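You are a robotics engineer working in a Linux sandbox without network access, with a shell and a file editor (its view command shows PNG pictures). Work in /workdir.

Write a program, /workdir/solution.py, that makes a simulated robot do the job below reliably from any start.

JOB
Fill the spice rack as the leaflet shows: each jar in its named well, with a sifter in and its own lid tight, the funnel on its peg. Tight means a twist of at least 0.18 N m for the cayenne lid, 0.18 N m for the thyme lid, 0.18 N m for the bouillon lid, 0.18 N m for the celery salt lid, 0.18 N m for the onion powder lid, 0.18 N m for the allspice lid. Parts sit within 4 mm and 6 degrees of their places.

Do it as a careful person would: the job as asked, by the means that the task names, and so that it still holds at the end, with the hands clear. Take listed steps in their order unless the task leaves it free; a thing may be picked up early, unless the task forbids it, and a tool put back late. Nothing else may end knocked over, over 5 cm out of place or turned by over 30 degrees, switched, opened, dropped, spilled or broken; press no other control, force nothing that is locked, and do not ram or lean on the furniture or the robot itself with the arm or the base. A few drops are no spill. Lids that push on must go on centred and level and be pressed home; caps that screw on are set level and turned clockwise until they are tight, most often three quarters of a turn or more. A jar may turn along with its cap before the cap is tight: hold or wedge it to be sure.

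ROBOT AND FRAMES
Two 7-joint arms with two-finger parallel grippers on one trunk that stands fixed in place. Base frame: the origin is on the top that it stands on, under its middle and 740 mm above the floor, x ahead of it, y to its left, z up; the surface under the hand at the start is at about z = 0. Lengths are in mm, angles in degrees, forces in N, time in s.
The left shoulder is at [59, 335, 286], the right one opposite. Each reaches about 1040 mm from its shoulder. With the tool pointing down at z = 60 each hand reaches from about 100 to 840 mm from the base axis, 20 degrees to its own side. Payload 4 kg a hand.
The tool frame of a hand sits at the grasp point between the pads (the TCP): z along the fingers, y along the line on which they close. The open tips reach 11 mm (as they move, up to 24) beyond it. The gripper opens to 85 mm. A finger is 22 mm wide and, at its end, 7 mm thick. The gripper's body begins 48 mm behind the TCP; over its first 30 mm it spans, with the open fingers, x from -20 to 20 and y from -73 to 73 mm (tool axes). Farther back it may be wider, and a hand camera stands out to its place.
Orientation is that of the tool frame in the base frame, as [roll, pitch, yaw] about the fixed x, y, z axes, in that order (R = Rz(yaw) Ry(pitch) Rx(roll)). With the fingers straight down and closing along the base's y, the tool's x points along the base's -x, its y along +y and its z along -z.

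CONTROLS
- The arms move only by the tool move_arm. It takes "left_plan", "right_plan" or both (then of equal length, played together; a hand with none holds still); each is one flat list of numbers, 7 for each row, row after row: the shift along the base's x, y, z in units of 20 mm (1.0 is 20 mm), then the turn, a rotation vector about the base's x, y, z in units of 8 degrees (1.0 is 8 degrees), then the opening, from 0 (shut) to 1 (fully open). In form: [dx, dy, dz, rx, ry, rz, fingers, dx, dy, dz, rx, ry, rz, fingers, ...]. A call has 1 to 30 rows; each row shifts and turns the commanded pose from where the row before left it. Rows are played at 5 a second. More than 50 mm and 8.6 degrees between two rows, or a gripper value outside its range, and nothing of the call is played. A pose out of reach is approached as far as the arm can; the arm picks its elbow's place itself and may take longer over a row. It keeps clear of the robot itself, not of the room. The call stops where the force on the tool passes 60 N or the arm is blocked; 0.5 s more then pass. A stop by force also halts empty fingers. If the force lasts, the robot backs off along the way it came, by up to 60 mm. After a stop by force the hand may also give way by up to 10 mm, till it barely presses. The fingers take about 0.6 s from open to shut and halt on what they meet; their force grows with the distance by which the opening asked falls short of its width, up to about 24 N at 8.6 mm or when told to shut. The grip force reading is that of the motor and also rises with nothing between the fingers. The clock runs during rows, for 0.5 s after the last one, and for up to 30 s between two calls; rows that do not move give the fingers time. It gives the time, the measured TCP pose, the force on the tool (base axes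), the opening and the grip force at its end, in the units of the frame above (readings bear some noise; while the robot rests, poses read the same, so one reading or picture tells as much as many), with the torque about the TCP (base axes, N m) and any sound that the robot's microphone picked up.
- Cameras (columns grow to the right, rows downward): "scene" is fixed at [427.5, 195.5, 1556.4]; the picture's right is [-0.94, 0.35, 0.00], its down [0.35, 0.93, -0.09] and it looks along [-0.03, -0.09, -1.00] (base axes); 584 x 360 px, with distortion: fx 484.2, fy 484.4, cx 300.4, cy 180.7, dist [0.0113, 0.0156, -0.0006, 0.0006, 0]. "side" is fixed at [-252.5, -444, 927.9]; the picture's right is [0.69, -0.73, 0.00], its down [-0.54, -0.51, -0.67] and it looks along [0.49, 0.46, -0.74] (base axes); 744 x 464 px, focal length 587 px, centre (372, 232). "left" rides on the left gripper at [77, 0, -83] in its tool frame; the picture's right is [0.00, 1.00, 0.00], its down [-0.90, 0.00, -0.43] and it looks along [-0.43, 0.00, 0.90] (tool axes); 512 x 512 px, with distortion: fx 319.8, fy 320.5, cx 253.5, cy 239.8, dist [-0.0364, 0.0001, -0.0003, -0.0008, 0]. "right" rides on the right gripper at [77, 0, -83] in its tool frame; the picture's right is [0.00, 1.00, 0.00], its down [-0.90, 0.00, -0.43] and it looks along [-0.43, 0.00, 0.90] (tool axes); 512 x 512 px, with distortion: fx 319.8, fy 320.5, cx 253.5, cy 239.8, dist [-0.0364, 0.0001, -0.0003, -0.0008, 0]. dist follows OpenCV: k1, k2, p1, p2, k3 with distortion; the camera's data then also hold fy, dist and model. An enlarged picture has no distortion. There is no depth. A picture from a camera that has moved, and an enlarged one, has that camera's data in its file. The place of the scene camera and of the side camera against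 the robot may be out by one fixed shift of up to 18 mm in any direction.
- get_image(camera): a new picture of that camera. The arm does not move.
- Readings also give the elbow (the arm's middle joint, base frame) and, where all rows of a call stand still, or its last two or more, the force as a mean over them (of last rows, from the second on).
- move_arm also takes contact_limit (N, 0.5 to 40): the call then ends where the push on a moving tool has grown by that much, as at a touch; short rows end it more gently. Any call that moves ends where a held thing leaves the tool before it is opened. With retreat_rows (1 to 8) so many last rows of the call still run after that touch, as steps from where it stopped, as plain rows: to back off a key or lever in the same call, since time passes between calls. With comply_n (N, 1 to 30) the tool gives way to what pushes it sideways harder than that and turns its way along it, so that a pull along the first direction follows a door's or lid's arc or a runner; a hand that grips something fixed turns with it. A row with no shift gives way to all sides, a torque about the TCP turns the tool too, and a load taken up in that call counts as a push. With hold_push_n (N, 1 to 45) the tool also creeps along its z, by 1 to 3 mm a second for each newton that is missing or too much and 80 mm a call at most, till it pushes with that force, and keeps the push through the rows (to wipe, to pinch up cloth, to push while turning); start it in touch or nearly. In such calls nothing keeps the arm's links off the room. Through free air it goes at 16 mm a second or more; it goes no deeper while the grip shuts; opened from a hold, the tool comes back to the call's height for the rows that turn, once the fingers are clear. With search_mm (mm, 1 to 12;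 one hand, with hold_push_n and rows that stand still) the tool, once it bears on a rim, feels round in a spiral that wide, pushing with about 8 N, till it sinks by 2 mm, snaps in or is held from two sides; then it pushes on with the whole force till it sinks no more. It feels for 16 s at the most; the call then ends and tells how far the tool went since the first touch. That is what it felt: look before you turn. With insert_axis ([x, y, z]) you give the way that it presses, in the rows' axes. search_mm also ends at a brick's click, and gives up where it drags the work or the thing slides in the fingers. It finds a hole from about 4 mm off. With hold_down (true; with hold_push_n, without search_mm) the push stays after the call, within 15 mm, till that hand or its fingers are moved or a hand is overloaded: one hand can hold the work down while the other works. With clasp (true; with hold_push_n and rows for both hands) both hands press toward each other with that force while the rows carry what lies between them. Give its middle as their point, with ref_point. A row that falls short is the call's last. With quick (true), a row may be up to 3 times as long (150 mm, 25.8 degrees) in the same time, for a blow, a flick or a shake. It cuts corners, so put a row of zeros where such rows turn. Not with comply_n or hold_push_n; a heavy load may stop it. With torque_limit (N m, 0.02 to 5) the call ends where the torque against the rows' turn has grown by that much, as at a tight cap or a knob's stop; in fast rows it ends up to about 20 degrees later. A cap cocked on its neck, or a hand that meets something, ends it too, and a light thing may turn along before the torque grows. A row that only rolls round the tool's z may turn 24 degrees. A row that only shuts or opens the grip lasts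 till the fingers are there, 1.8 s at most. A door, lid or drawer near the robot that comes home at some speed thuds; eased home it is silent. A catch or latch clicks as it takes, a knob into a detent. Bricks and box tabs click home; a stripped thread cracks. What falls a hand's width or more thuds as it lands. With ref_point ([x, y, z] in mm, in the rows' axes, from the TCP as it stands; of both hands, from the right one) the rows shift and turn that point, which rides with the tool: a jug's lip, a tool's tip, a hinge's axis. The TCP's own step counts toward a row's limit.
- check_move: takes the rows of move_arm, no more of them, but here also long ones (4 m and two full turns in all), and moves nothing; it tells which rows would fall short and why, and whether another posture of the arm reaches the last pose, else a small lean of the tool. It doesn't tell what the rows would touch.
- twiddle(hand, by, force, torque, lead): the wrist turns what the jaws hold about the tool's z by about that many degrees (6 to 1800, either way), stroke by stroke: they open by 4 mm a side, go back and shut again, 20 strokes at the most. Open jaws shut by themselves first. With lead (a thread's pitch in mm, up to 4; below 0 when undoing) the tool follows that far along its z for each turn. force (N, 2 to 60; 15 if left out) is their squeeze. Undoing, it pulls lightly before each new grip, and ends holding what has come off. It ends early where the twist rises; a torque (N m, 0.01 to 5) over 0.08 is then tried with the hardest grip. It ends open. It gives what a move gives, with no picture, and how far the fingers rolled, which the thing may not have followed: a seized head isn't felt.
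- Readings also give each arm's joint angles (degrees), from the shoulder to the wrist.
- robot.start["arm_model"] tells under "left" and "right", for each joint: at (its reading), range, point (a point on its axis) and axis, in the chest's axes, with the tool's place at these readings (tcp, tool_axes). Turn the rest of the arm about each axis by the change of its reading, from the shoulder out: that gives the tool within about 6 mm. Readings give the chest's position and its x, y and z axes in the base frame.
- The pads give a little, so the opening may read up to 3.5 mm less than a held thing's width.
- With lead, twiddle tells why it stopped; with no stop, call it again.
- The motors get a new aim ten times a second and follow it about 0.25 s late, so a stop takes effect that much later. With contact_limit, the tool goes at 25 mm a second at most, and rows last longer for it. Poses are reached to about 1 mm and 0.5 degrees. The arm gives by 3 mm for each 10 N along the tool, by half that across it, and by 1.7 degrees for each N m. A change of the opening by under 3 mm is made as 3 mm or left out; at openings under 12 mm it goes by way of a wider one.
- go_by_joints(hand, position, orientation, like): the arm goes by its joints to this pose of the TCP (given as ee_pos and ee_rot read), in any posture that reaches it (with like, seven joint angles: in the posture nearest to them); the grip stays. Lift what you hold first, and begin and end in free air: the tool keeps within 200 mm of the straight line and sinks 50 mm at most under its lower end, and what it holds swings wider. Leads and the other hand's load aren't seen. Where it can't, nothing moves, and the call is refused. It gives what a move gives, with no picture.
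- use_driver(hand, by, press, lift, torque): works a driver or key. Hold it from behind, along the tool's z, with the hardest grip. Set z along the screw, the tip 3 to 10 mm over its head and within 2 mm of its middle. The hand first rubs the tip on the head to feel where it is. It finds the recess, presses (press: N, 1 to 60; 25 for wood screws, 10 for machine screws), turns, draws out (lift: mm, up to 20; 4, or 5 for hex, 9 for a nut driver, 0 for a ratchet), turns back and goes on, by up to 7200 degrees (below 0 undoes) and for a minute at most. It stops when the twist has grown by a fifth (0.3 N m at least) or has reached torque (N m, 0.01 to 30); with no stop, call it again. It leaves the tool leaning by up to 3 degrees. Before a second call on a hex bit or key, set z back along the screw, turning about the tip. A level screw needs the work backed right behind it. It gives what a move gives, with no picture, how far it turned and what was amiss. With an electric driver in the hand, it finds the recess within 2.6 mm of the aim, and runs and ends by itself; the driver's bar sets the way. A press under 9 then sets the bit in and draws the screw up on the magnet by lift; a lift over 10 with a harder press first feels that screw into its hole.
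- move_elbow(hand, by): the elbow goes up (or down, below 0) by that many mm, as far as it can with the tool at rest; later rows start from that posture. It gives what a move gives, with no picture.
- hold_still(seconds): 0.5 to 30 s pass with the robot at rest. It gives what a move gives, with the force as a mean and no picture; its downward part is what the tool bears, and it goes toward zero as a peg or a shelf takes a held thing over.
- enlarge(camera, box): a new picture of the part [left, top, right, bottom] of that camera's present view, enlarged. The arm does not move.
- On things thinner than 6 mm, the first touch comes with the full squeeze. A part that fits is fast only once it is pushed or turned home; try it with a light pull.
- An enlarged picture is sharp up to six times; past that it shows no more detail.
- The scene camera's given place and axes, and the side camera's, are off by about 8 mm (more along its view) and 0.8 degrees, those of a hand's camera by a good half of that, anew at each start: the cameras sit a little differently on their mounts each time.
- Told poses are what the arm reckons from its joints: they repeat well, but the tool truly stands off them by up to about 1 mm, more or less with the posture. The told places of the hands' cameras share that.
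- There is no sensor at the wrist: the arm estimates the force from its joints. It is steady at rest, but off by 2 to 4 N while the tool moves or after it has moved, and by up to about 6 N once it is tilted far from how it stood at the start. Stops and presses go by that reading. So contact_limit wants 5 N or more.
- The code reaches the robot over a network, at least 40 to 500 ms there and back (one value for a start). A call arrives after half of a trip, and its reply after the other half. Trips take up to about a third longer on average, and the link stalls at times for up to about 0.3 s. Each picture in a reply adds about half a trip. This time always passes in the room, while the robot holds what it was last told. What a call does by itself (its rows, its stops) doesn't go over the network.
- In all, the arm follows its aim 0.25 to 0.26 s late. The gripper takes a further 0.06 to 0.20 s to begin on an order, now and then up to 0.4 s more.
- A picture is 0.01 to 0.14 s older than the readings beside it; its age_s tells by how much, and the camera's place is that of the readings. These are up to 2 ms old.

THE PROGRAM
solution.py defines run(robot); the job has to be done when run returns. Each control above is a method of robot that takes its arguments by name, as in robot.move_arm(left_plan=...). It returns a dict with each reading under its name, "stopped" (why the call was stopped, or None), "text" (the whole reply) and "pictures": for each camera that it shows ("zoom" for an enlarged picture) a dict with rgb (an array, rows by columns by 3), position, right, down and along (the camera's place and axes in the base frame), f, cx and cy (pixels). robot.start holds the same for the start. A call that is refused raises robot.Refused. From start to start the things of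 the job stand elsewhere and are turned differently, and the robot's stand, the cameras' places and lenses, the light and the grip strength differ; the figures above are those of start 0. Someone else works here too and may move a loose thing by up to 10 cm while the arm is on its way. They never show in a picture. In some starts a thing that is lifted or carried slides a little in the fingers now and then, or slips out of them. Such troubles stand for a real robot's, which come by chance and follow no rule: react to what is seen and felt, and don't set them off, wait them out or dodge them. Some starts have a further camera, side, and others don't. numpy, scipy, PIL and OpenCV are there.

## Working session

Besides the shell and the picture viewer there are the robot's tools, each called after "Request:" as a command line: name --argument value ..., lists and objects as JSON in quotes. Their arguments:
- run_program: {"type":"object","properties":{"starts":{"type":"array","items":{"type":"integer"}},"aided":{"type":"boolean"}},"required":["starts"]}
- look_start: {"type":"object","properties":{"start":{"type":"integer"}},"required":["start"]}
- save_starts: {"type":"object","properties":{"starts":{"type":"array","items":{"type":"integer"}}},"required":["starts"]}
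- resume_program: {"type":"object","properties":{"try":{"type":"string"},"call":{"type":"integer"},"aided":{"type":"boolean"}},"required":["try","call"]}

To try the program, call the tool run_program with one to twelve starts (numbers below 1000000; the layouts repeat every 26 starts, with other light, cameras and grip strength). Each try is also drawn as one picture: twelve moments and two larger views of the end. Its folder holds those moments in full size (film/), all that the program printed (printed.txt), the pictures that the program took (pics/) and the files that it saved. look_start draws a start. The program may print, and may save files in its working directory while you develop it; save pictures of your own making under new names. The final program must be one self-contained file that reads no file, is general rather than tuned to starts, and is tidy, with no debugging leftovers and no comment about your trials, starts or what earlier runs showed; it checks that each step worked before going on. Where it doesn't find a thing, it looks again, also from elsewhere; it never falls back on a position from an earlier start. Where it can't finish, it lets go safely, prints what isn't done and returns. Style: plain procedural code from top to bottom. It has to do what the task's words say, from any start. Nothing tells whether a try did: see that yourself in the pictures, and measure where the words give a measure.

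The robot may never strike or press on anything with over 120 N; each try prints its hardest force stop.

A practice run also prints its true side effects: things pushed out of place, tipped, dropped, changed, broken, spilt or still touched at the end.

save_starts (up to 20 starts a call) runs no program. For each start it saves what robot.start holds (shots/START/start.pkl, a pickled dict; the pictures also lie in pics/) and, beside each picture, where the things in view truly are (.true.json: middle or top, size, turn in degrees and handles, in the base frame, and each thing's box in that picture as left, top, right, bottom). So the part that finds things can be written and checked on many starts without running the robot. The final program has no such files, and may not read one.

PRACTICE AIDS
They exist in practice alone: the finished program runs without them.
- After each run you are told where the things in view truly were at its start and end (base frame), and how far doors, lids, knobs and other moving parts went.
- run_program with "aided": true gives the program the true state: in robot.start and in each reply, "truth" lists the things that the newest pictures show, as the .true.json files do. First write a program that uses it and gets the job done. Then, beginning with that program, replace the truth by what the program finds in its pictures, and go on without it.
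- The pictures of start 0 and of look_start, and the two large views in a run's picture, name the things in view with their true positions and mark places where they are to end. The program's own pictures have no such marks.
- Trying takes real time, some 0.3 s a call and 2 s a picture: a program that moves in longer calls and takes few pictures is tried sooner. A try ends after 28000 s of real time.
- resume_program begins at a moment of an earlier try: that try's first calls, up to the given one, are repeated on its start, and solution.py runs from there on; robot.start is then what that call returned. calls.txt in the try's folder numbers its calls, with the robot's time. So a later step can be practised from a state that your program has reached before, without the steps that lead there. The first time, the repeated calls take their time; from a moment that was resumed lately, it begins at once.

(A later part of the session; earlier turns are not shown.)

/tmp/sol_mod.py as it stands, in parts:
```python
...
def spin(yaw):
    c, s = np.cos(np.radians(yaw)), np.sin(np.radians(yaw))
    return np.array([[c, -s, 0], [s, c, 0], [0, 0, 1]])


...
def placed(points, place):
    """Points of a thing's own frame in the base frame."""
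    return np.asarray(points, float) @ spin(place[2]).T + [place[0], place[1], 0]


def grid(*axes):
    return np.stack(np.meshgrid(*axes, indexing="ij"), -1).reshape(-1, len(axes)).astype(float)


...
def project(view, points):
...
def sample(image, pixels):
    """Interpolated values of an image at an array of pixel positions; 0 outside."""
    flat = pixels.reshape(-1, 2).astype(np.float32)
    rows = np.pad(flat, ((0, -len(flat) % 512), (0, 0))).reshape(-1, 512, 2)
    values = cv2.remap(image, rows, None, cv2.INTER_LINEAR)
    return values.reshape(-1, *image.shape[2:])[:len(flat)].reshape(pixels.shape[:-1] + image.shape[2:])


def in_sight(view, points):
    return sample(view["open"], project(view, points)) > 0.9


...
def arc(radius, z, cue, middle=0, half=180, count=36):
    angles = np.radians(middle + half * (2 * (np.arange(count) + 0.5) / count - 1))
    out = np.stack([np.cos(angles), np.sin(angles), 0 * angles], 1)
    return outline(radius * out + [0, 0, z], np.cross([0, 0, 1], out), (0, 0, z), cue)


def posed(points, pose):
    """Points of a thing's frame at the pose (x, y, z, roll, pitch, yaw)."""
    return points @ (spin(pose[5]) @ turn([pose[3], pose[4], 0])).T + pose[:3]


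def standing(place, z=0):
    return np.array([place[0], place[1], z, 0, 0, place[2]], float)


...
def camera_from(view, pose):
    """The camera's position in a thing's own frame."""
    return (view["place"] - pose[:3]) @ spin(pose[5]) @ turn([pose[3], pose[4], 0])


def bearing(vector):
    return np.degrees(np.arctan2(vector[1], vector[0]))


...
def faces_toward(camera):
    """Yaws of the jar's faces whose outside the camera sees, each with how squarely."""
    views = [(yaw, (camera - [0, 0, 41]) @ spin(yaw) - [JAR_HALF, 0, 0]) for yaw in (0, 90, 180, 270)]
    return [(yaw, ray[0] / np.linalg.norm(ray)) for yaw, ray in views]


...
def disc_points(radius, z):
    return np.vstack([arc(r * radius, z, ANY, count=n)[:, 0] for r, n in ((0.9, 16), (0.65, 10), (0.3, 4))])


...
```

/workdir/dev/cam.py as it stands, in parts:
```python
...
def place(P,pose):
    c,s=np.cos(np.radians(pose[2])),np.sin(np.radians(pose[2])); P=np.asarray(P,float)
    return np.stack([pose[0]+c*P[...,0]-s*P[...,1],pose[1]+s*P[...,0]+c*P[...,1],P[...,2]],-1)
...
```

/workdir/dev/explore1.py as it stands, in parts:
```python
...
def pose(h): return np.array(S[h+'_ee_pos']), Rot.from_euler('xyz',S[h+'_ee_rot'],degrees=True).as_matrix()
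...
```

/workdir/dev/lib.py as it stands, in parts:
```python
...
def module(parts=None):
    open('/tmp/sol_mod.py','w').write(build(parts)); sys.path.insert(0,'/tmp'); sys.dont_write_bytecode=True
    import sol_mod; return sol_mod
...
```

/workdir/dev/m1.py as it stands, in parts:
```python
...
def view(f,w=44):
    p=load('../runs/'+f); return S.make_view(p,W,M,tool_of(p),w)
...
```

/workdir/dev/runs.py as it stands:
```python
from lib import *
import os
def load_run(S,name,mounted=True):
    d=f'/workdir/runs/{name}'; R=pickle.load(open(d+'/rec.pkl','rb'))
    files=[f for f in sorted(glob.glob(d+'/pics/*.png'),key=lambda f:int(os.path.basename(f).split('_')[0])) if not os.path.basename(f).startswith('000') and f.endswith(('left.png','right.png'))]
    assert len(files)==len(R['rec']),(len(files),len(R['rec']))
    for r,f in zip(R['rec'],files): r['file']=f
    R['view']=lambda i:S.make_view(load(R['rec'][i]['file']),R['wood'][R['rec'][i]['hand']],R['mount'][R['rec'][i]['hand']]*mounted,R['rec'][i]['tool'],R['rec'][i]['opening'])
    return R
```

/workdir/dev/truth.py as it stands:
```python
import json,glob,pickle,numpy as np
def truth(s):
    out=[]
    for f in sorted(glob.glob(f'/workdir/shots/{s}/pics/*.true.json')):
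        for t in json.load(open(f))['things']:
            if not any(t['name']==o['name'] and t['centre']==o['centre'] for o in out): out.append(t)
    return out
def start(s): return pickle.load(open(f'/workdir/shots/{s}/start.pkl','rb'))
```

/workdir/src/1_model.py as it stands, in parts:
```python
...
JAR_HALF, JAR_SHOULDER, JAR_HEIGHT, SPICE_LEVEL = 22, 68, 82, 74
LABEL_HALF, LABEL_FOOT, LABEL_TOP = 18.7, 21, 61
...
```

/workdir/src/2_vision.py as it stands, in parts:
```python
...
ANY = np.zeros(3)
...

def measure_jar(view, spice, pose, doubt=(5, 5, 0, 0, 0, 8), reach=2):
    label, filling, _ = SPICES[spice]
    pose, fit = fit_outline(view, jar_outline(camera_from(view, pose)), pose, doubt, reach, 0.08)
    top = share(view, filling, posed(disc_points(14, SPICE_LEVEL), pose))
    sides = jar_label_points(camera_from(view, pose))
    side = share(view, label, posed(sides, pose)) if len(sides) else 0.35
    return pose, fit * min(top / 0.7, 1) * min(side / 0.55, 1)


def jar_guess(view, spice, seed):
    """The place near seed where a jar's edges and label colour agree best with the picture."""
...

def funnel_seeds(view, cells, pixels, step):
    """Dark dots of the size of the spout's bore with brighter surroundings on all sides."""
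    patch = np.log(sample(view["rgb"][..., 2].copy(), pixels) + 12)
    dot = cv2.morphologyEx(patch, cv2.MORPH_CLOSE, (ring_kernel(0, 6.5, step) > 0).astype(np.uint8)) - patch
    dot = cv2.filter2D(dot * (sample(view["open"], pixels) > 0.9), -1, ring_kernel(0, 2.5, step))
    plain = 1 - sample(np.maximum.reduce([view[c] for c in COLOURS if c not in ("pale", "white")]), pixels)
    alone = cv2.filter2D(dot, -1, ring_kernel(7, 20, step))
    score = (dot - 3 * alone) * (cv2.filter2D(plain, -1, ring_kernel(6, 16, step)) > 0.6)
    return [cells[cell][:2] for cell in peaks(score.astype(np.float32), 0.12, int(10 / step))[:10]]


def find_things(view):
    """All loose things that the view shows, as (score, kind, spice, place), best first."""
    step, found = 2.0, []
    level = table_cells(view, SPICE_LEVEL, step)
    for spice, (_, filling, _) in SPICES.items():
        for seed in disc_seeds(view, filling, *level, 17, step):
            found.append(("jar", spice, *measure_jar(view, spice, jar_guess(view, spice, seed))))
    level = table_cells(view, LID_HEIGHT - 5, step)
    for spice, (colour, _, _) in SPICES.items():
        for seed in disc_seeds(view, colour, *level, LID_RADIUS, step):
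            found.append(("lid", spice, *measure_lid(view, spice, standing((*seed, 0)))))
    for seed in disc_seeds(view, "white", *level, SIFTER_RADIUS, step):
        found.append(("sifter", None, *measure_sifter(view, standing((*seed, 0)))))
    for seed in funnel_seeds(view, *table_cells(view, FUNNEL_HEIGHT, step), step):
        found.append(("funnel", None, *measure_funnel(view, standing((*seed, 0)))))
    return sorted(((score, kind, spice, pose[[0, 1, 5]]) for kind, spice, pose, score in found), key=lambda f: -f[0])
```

```bash
cd /workdir/dev; cat > m3.py <<'EOF'
from runs import *
from truth import truth
S=module([1,2]);np.set_printoptions(precision=2,suppress=True,linewidth=200)
D={}
for s in (0,6,20,25,1,4):
    R=load_run(S,f'018_start{s}')
    for i in range(len(R['rec'])):
        v=R['view'](i)
        for t in truth(s):
            if not t['name'].endswith('jar'): continue
            sp=t['name'][:-4];pose=S.standing((*t['centre'][:2],t['yaw']));cam=S.camera_from(v,pose)
            if not S.in_sight(v,S.placed(S.grid([-22,22],[-22,22],[0,82]),pose[[0,1,5]])).all(): continue
            col=lambda P:np.median(np.log(S.sample(v['rgb'],S.project(v,S.posed(P,pose)))+12),0)
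            w=col(S.arc(55,0,S.ANY,S.bearing(cam),90)[:,0])
            def add(k,P):
                c=col(P);D.setdefault((sp,k),[]).append([c[0]-c[1],c[1]-c[2],c.mean()-w.mean()])
            add('top',S.disc_points(12,74));add('wood',S.arc(55,0,S.ANY,S.bearing(cam),90)[:,0])
            near=np.sign(cam[:2])
            add('shoulder',np.array([[15*near[0],15*near[1],63]]))
            for yaw,f in S.faces_toward(cam):
                if f>.35:
                    add('label',S.grid([22],[-14,-7,0,7,14],[26,36,44,55])@S.spin(yaw).T)
                    add('below',S.grid([22],[-10,0,10],[17])@S.spin(yaw).T)
                if f<-.35: add('back',S.grid([22],[-15,15],[59.5])@S.spin(yaw).T)
for k in sorted(D): print(k,len(D[k]),np.median(D[k],0),np.std(D[k],0))
EOF
python3 m3.py
```

```text
('allspice', 'back') 34 [ 0.2   0.33 -0.93] [0.05 0.07 0.3 ]
('allspice', 'below') 23 [ 0.31  0.38 -1.08] [0.11 0.12 0.37]
('allspice', 'label') 23 [ 0.79  0.77 -0.95] [0.18 0.19 0.29]
('allspice', 'shoulder') 35 [ 0.21  0.18 -0.75] [0.05 0.05 0.15]
('allspice', 'top') 35 [ 0.33  0.32 -0.7 ] [0.03 0.02 0.13]
('allspice', 'wood') 35 [0.17 0.29 0.  ] [0.03 0.06 0.  ]
('bouillon', 'back') 19 [ 0.19  0.58 -0.38] [0.02 0.11 0.37]
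('bouillon', 'below') 18 [ 0.28  0.75 -0.66] [0.02 0.13 0.27]
('bouillon', 'label') 18 [ 0.32  1.29 -0.66] [0.02 0.16 0.25]
('bouillon', 'shoulder') 18 [ 0.2   0.65 -0.2 ] [0.01 0.07 0.2 ]
('bouillon', 'top') 18 [ 0.23  0.89 -0.1 ] [0.02 0.05 0.22]
('bouillon', 'wood') 18 [0.17 0.33 0.  ] [0.03 0.03 0.  ]
('cayenne', 'back') 35 [ 0.35  0.31 -0.6 ] [0.11 0.06 0.28]
('cayenne', 'below') 23 [ 0.53  0.32 -0.85] [0.15 0.06 0.28]
('cayenne', 'label') 23 [ 0.99  0.24 -0.93] [0.18 0.06 0.23]
('cayenne', 'shoulder') 27 [ 0.62  0.18 -0.53] [0.07 0.04 0.16]
('cayenne', 'top') 27 [ 0.91  0.34 -0.54] [0.06 0.01 0.14]
('cayenne', 'wood') 27 [0.19 0.34 0.  ] [0.04 0.08 0.  ]
('celery salt', 'back') 33 [ 0.07  0.24 -0.52] [0.03 0.05 0.29]
('celery salt', 'below') 24 [ 0.11  0.22 -0.61] [0.03 0.07 0.22]
('celery salt', 'label') 24 [-0.16 -0.38 -0.89] [0.11 0.11 0.23]
('celery salt', 'shoulder') 30 [ 0.02  0.18 -0.13] [0.02 0.02 0.12]
('celery salt', 'top') 30 [0.04 0.2  0.13] [0.01 0.02 0.13]
('celery salt', 'wood') 30 [0.18 0.32 0.  ] [0.02 0.03 0.  ]
('onion powder', 'back') 20 [ 0.09  0.27 -0.41] [0.02 0.03 0.25]
('onion powder', 'below') 17 [ 0.18  0.28 -0.56] [0.02 0.07 0.13]
('onion powder', 'label') 17 [ 0.41 -0.29 -0.86] [0.1  0.17 0.16]
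('onion powder', 'shoulder') 25 [0.05 0.21 0.05] [0.01 0.02 0.13]
('onion powder', 'top') 25 [0.06 0.22 0.24] [0.02 0.01 0.13]
('onion powder', 'wood') 25 [0.17 0.32 0.  ] [0.01 0.02 0.  ]
('thyme', 'back') 25 [ 0.06  0.38 -0.68] [0.04 0.08 0.25]
('thyme', 'below') 21 [ 0.07  0.45 -0.96] [0.06 0.04 0.18]
('thyme', 'label') 21 [-0.28  0.56 -0.95] [0.11 0.09 0.2 ]
('thyme', 'shoulder') 27 [ 0.03  0.33 -0.55] [0.02 0.05 0.13]
('thyme', 'top') 27 [ 0.05  0.47 -0.4 ] [0.01 0.02 0.12]
('thyme', 'wood') 27 [0.17 0.32 0.  ] [0.05 0.03 0.  ]
```

```bash
cd /workdir; python3 - <<'EOF'
p='/workdir/src/1_model.py'; s=open(p).read()
s=s.replace('''
HANDS =''','''
# How each jar's label and spice differ from the wood: in log(R/G), log(G/B) and log brightness.
TINTS = {
    "bouillon": ((0.13, 0.87, -0.65), (0.06, 0.56, -0.1)),
    "thyme": ((-0.43, 0.21, -0.9), (-0.12, 0.14, -0.4)),
    "cayenne": ((0.8, -0.09, -0.9), (0.74, 0.01, -0.54)),
    "allspice": ((0.6, 0.42, -0.9), (0.16, -0.01, -0.7)),
    "onion powder": ((0.22, -0.6, -0.85), (-0.11, -0.11, 0.24)),
    "celery salt": ((-0.33, -0.69, -0.85), (-0.13, -0.13, 0.13)),
}

HANDS =''',1)
open(p,'w').write(s)
p='/workdir/src/2_vision.py'; s=open(p).read()
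a=s.index('def measure_jar');b=s.index('def funnel_seeds')
s=s[:a]+'''def jar_patches(spice, camera):
    """A jar as convex patches of one tint each, in the order in which they hide each other."""
    label, filling = np.array(TINTS[spice])
    sheet = grid([JAR_HALF], [-LABEL_HALF, LABEL_HALF], [LABEL_FOOT, LABEL_TOP])
    sheets = [(sheet @ spin(yaw).T, facing > 0) for yaw, facing in faces_toward(camera)]
    return ([(grid([-21, 21], [-21, 21], [0, 66]), (-0.02, -0.02, -0.2))]
            + [(points, (-0.05, -0.05, -1.1)) for points, outside in sheets if not outside]
            + [(grid([-18, 18], [-18, 18], [4, 63]), filling * 0.55 - (0, 0, 0.65)),
               (grid([-18, 18], [-18, 18], [63]), filling * 0.7 - (0.03, 0.05, 0.2)),
               (arc(15.5, SPICE_LEVEL, ANY, count=12)[:, 0], filling)]
            + [(points, label) for points, outside in sheets if outside])


def jar_likeness(view, spice, place, yaws, search):
    """Match a painted jar to the picture near a place: the likeness from 0 to 1 and the best pose."""
    camera, best = view["place"], (0.0, standing(place))

    def flat(points):
        return camera[:2] + (points - camera)[:, :2] * (camera[2] - SPICE_LEVEL) / (camera[2] - points[:, 2:])

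    bounds = flat(placed(grid([-31, 31], [-31, 31], [0, SPICE_LEVEL]), (*place[:2], 0)))
    corner, size, search = bounds.min(0) - 6, (np.ptp(bounds, axis=0) / 2).astype(int) + 6, int(search / 2)
    cells = grid(*(corner[i] + 0.5 + 2 * np.arange(-search, size[i] + search) for i in (0, 1)), [SPICE_LEVEL])
    pixels = project(view, cells.reshape(*size + 2 * search, 3))
    seen, log = sample(view["open"], pixels), np.log(sample(view["rgb"], pixels) + 12)
    if seen.mean() < 0.2:
        return best
    weight = np.float32([1, 1, 0.5])
    tints = np.dstack([log[..., 0] - log[..., 1] - 0.17, log[..., 1] - log[..., 2] - 0.33,
                       log.mean(2) - np.percentile(log.mean(2)[seen > 0.5], 60)]) * weight * seen[..., None]
    for yaw in yaws:
        pose, canvas = standing((*place[:2], yaw)), np.zeros((*2 * size, 4), np.float32)
        for points, tint in jar_patches(spice, camera_from(view, pose)):
            hull = cv2.convexHull((16 * (flat(posed(points, pose)) - corner)[:, ::-1]).astype(np.int32))
            cv2.fillConvexPoly(canvas, hull, (*np.multiply(tint, weight).tolist(), 1), shift=4)
        canvas = cv2.resize(canvas, None, fx=0.5, fy=0.5, interpolation=cv2.INTER_AREA)
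        painted, counts = cv2.GaussianBlur(canvas[..., :3], (0, 0), 0.6), cv2.dilate(canvas[..., 3], np.ones((5, 5)))
        common, of_picture, of_paint = (cv2.matchTemplate(image, template, cv2.TM_CCORR) for image, template in (
            (tints, painted), ((tints ** 2).sum(2), counts), (seen, (painted ** 2).sum(2))))
        likeness = 2 * common / (of_picture + np.maximum(of_paint, 0.7 * (painted ** 2).sum()))
        cell = np.unravel_index(likeness.argmax(), likeness.shape)
        if likeness[cell] > best[0]:
            best = (float(likeness[cell]), pose + [*2 * (np.array(cell) - search), 0, 0, 0, 0])
    return best


'''+s[b:]
s=s.replace('''            found.append(("jar", spice, *measure_jar(view, spice, jar_guess(view, spice, seed))))''','''            found.append(("jar", spice, *jar_likeness(view, spice, seed, np.arange(0, 90, 9), 22)[::-1]))''')
open(p,'w').write(s)
EOF
cd dev; python3 eval_runs.py | head -16
```

```text
Traceback (most recent call last):
  File "/workdir/dev/eval_runs.py", line 9, in <module>
    v=R['view'](k);F=S.find_things(v);used=set();n+=1
                     ~~~~~~~~~~~~~^^^
  File "/tmp/sol_mod.py", line 532, in find_things
    found.append(("jar", spice, *jar_likeness(view, spice, seed, np.arange(0, 90, 9), 22)[::-1]))
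                                 ~~~~~~~~~~~~^^^^^^^^^^^^^^^^^^^^^^^^^^^^^^^^^^^^^^^^^^^^
  File "/tmp/sol_mod.py", line 484, in jar_likeness
    camera, best = view["place"], (0.0, standing(place))
                                        ~~~~~~~~^^^^^^^
  File "/tmp/sol_mod.py", line 268, in standing
    return np.array([place[0], place[1], z, 0, 0, place[2]], float)
                                                  ~~~~~^^^
IndexError: index 2 is out of bounds for axis 0 with size 2
```

```bash
cd /workdir; wc -l src/* dev/*.py; cat src/1_model.py
```

```text
  115 src/1_model.py
  428 src/2_vision.py
  264 src/3_motion.py
  122 src/4_look.py
   57 dev/ba.py
    7 dev/build.py
   26 dev/cam.py
   51 dev/col.py
   11 dev/eval_rack.py
   30 dev/eval_runs.py
   33 dev/eval_shots.py
   20 dev/exp1.py
   25 dev/exp2.py
   28 dev/exp3.py
    9 dev/exp4.py
   27 dev/exp5.py
    8 dev/exp6.py
   20 dev/exp7.py
   14 dev/exp_common.py
   53 dev/explore1.py
   23 dev/lib.py
   28 dev/m1.py
   31 dev/m2.py
   25 dev/m3.py
   25 dev/meas.py
   33 dev/mock.py
   12 dev/mont.py
   21 dev/rec.py
    9 dev/runs.py
    8 dev/truth.py
 1563 total
"""Fill the spice rack: jars into their wells, sifters in, lids tight, funnel on its peg.

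Lengths are in mm and angles in degrees. A place on the table is (x, y, yaw), a tool pose is
(position, rotation matrix). Everything is found with the two hand cameras.
"""
import itertools

import cv2
import numpy as np
from scipy.optimize import least_squares
from scipy.spatial.transform import Rotation

# ---------------------------------------------------------------------------------------------
# The parts and the robot
# ---------------------------------------------------------------------------------------------

# In the leaflet's order: colour of label and lid, colour of the spice, and the well's middle and
# rim height in the rack's frame (x toward the peg, y toward the high row).
SPICES = {
    "bouillon": ("yellow", "yellow", (38, 48, 62)),
    "thyme": ("green", "olive", (-32, 48, 62)),
    "cayenne": ("red", "red", (-102, 48, 62)),
    "allspice": ("orange", "brown", (38, -30, 30)),
    "onion powder": ("purple", "pale", (-32, -30, 30)),
    "celery salt": ("blue", "pale", (-102, -30, 30)),
}
WELL_HALF, WELL_DEPTH = 22.7, 18
PEG, PEG_TOP = (108, -30, 12), 52
JAR_HALF, JAR_SHOULDER, JAR_HEIGHT, SPICE_LEVEL = 22, 68, 82, 74
LABEL_HALF, LABEL_FOOT, LABEL_TOP = 18.7, 21, 61
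SIFTER_RADIUS, SIFTER_HEIGHT = 18.5, 15
LID_RADIUS, LID_HEIGHT = 22.3, 21
FUNNEL_RADIUS, FUNNEL_HEIGHT, SPOUT_RADIUS, SPOUT_BORE = 26.3, 50, 5, 3.7

# Each kind as a column: half the side of a square one, the radius of a round one, the height.
SHAPES = {"jar": (JAR_HALF, 0, JAR_HEIGHT), "sifter": (0, SIFTER_RADIUS, SIFTER_HEIGHT),
          "lid": (0, LID_RADIUS, LID_HEIGHT), "funnel": (0, FUNNEL_RADIUS, FUNNEL_HEIGHT)}

# Colours as (hue range, saturation range) in the plane of log(R/G) and log(G/B), once the
# table's wood has been balanced to WOOD.
WOOD = np.array([191.5, 160.5, 112.0])
COLOURS = {
    "red": ((-15, 28), (0.45, 9)),
    "orange": ((28, 60), (0.72, 9)),
    "yellow": ((64, 100), (0.6, 9)),
    "green": ((112, 175), (0.25, 9)),
    "blue": ((-170, -100), (0.25, 9)),
    "purple": ((-90, -20), (0.25, 9)),
    "olive": ((76, 125), (0.24, 0.7)),
    "brown": ((18, 49), (0.22, 0.7)),
    "pale": ((45, 125), (0.06, 0.23)),
    "white": ((-181, 181), (0, 0.15)),
}

# How each jar's label and spice differ from the wood: in log(R/G), log(G/B) and log brightness.
TINTS = {
    "bouillon": ((0.13, 0.87, -0.65), (0.06, 0.56, -0.1)),
    "thyme": ((-0.43, 0.21, -0.9), (-0.12, 0.14, -0.4)),
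    "cayenne": ((0.8, -0.09, -0.9), (0.74, 0.01, -0.54)),
    "allspice": ((0.6, 0.42, -0.9), (0.16, -0.01, -0.7)),
    "onion powder": ((0.22, -0.6, -0.85), (-0.11, -0.11, 0.24)),
    "celery salt": ((-0.33, -0.69, -0.85), (-0.13, -0.13, 0.13)),
}

HANDS = ("left", "right")
FULL_OPENING = 85
UPPER_ARM, FOREARM, WRIST = 421, 314, 310

# What is known at the moment: the robot's readings, the cameras' mounts and where things are.
world = {}


def spin(yaw):
    c, s = np.cos(np.radians(yaw)), np.sin(np.radians(yaw))
    return np.array([[c, -s, 0], [s, c, 0], [0, 0, 1]])


def turn(vector):
    return Rotation.from_rotvec(vector, degrees=True).as_matrix()


def wrap(angle, period=360):
    return (angle + period / 2) % period - period / 2


def placed(points, place):
    """Points of a thing's own frame in the base frame."""
    return np.asarray(points, float) @ spin(place[2]).T + [place[0], place[1], 0]


def grid(*axes):
    return np.stack(np.meshgrid(*axes, indexing="ij"), -1).reshape(-1, len(axes)).astype(float)


def tip_reach(opening):
    """How far the finger tips stand beyond the TCP; they swing forward as they close."""
    return np.sqrt(57.5 ** 2 - (opening / 2 - 5.7) ** 2) - 33


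def gripper_boxes(opening):
    """The gripper as boxes (x range, y range, z range) in the tool frame."""
    pad, tip = opening / 2, tip_reach(opening)
    finger = [((-11, 11), (pad, pad + 7), (tip - 8, tip)),
              ((-11, 11), (pad, pad + 14), (tip - 40, tip - 8)),
              ((-15, 15), (pad + 2, pad + 31), (tip - 57, tip - 40)),
              ((-15, 15), (pad + 10, max(pad + 33, 58)), (-55, tip - 57)),
              ((-15, 15), (40, max(pad + 33, 68)), (-85, -55))]
    mirrored = [(x, (-y[1], -y[0]), z) for x, y, z in finger]
    body = [((-20, 20), (-42, 42), (-100, -48)),
            ((-55, -30), (-20, 20), (-120, -82)),
            ((62, 100), (-15, 15), (-116, -83)),
            ((35, 80), (-47, 47), (-168, -137))]
    return finger + mirrored + body
```

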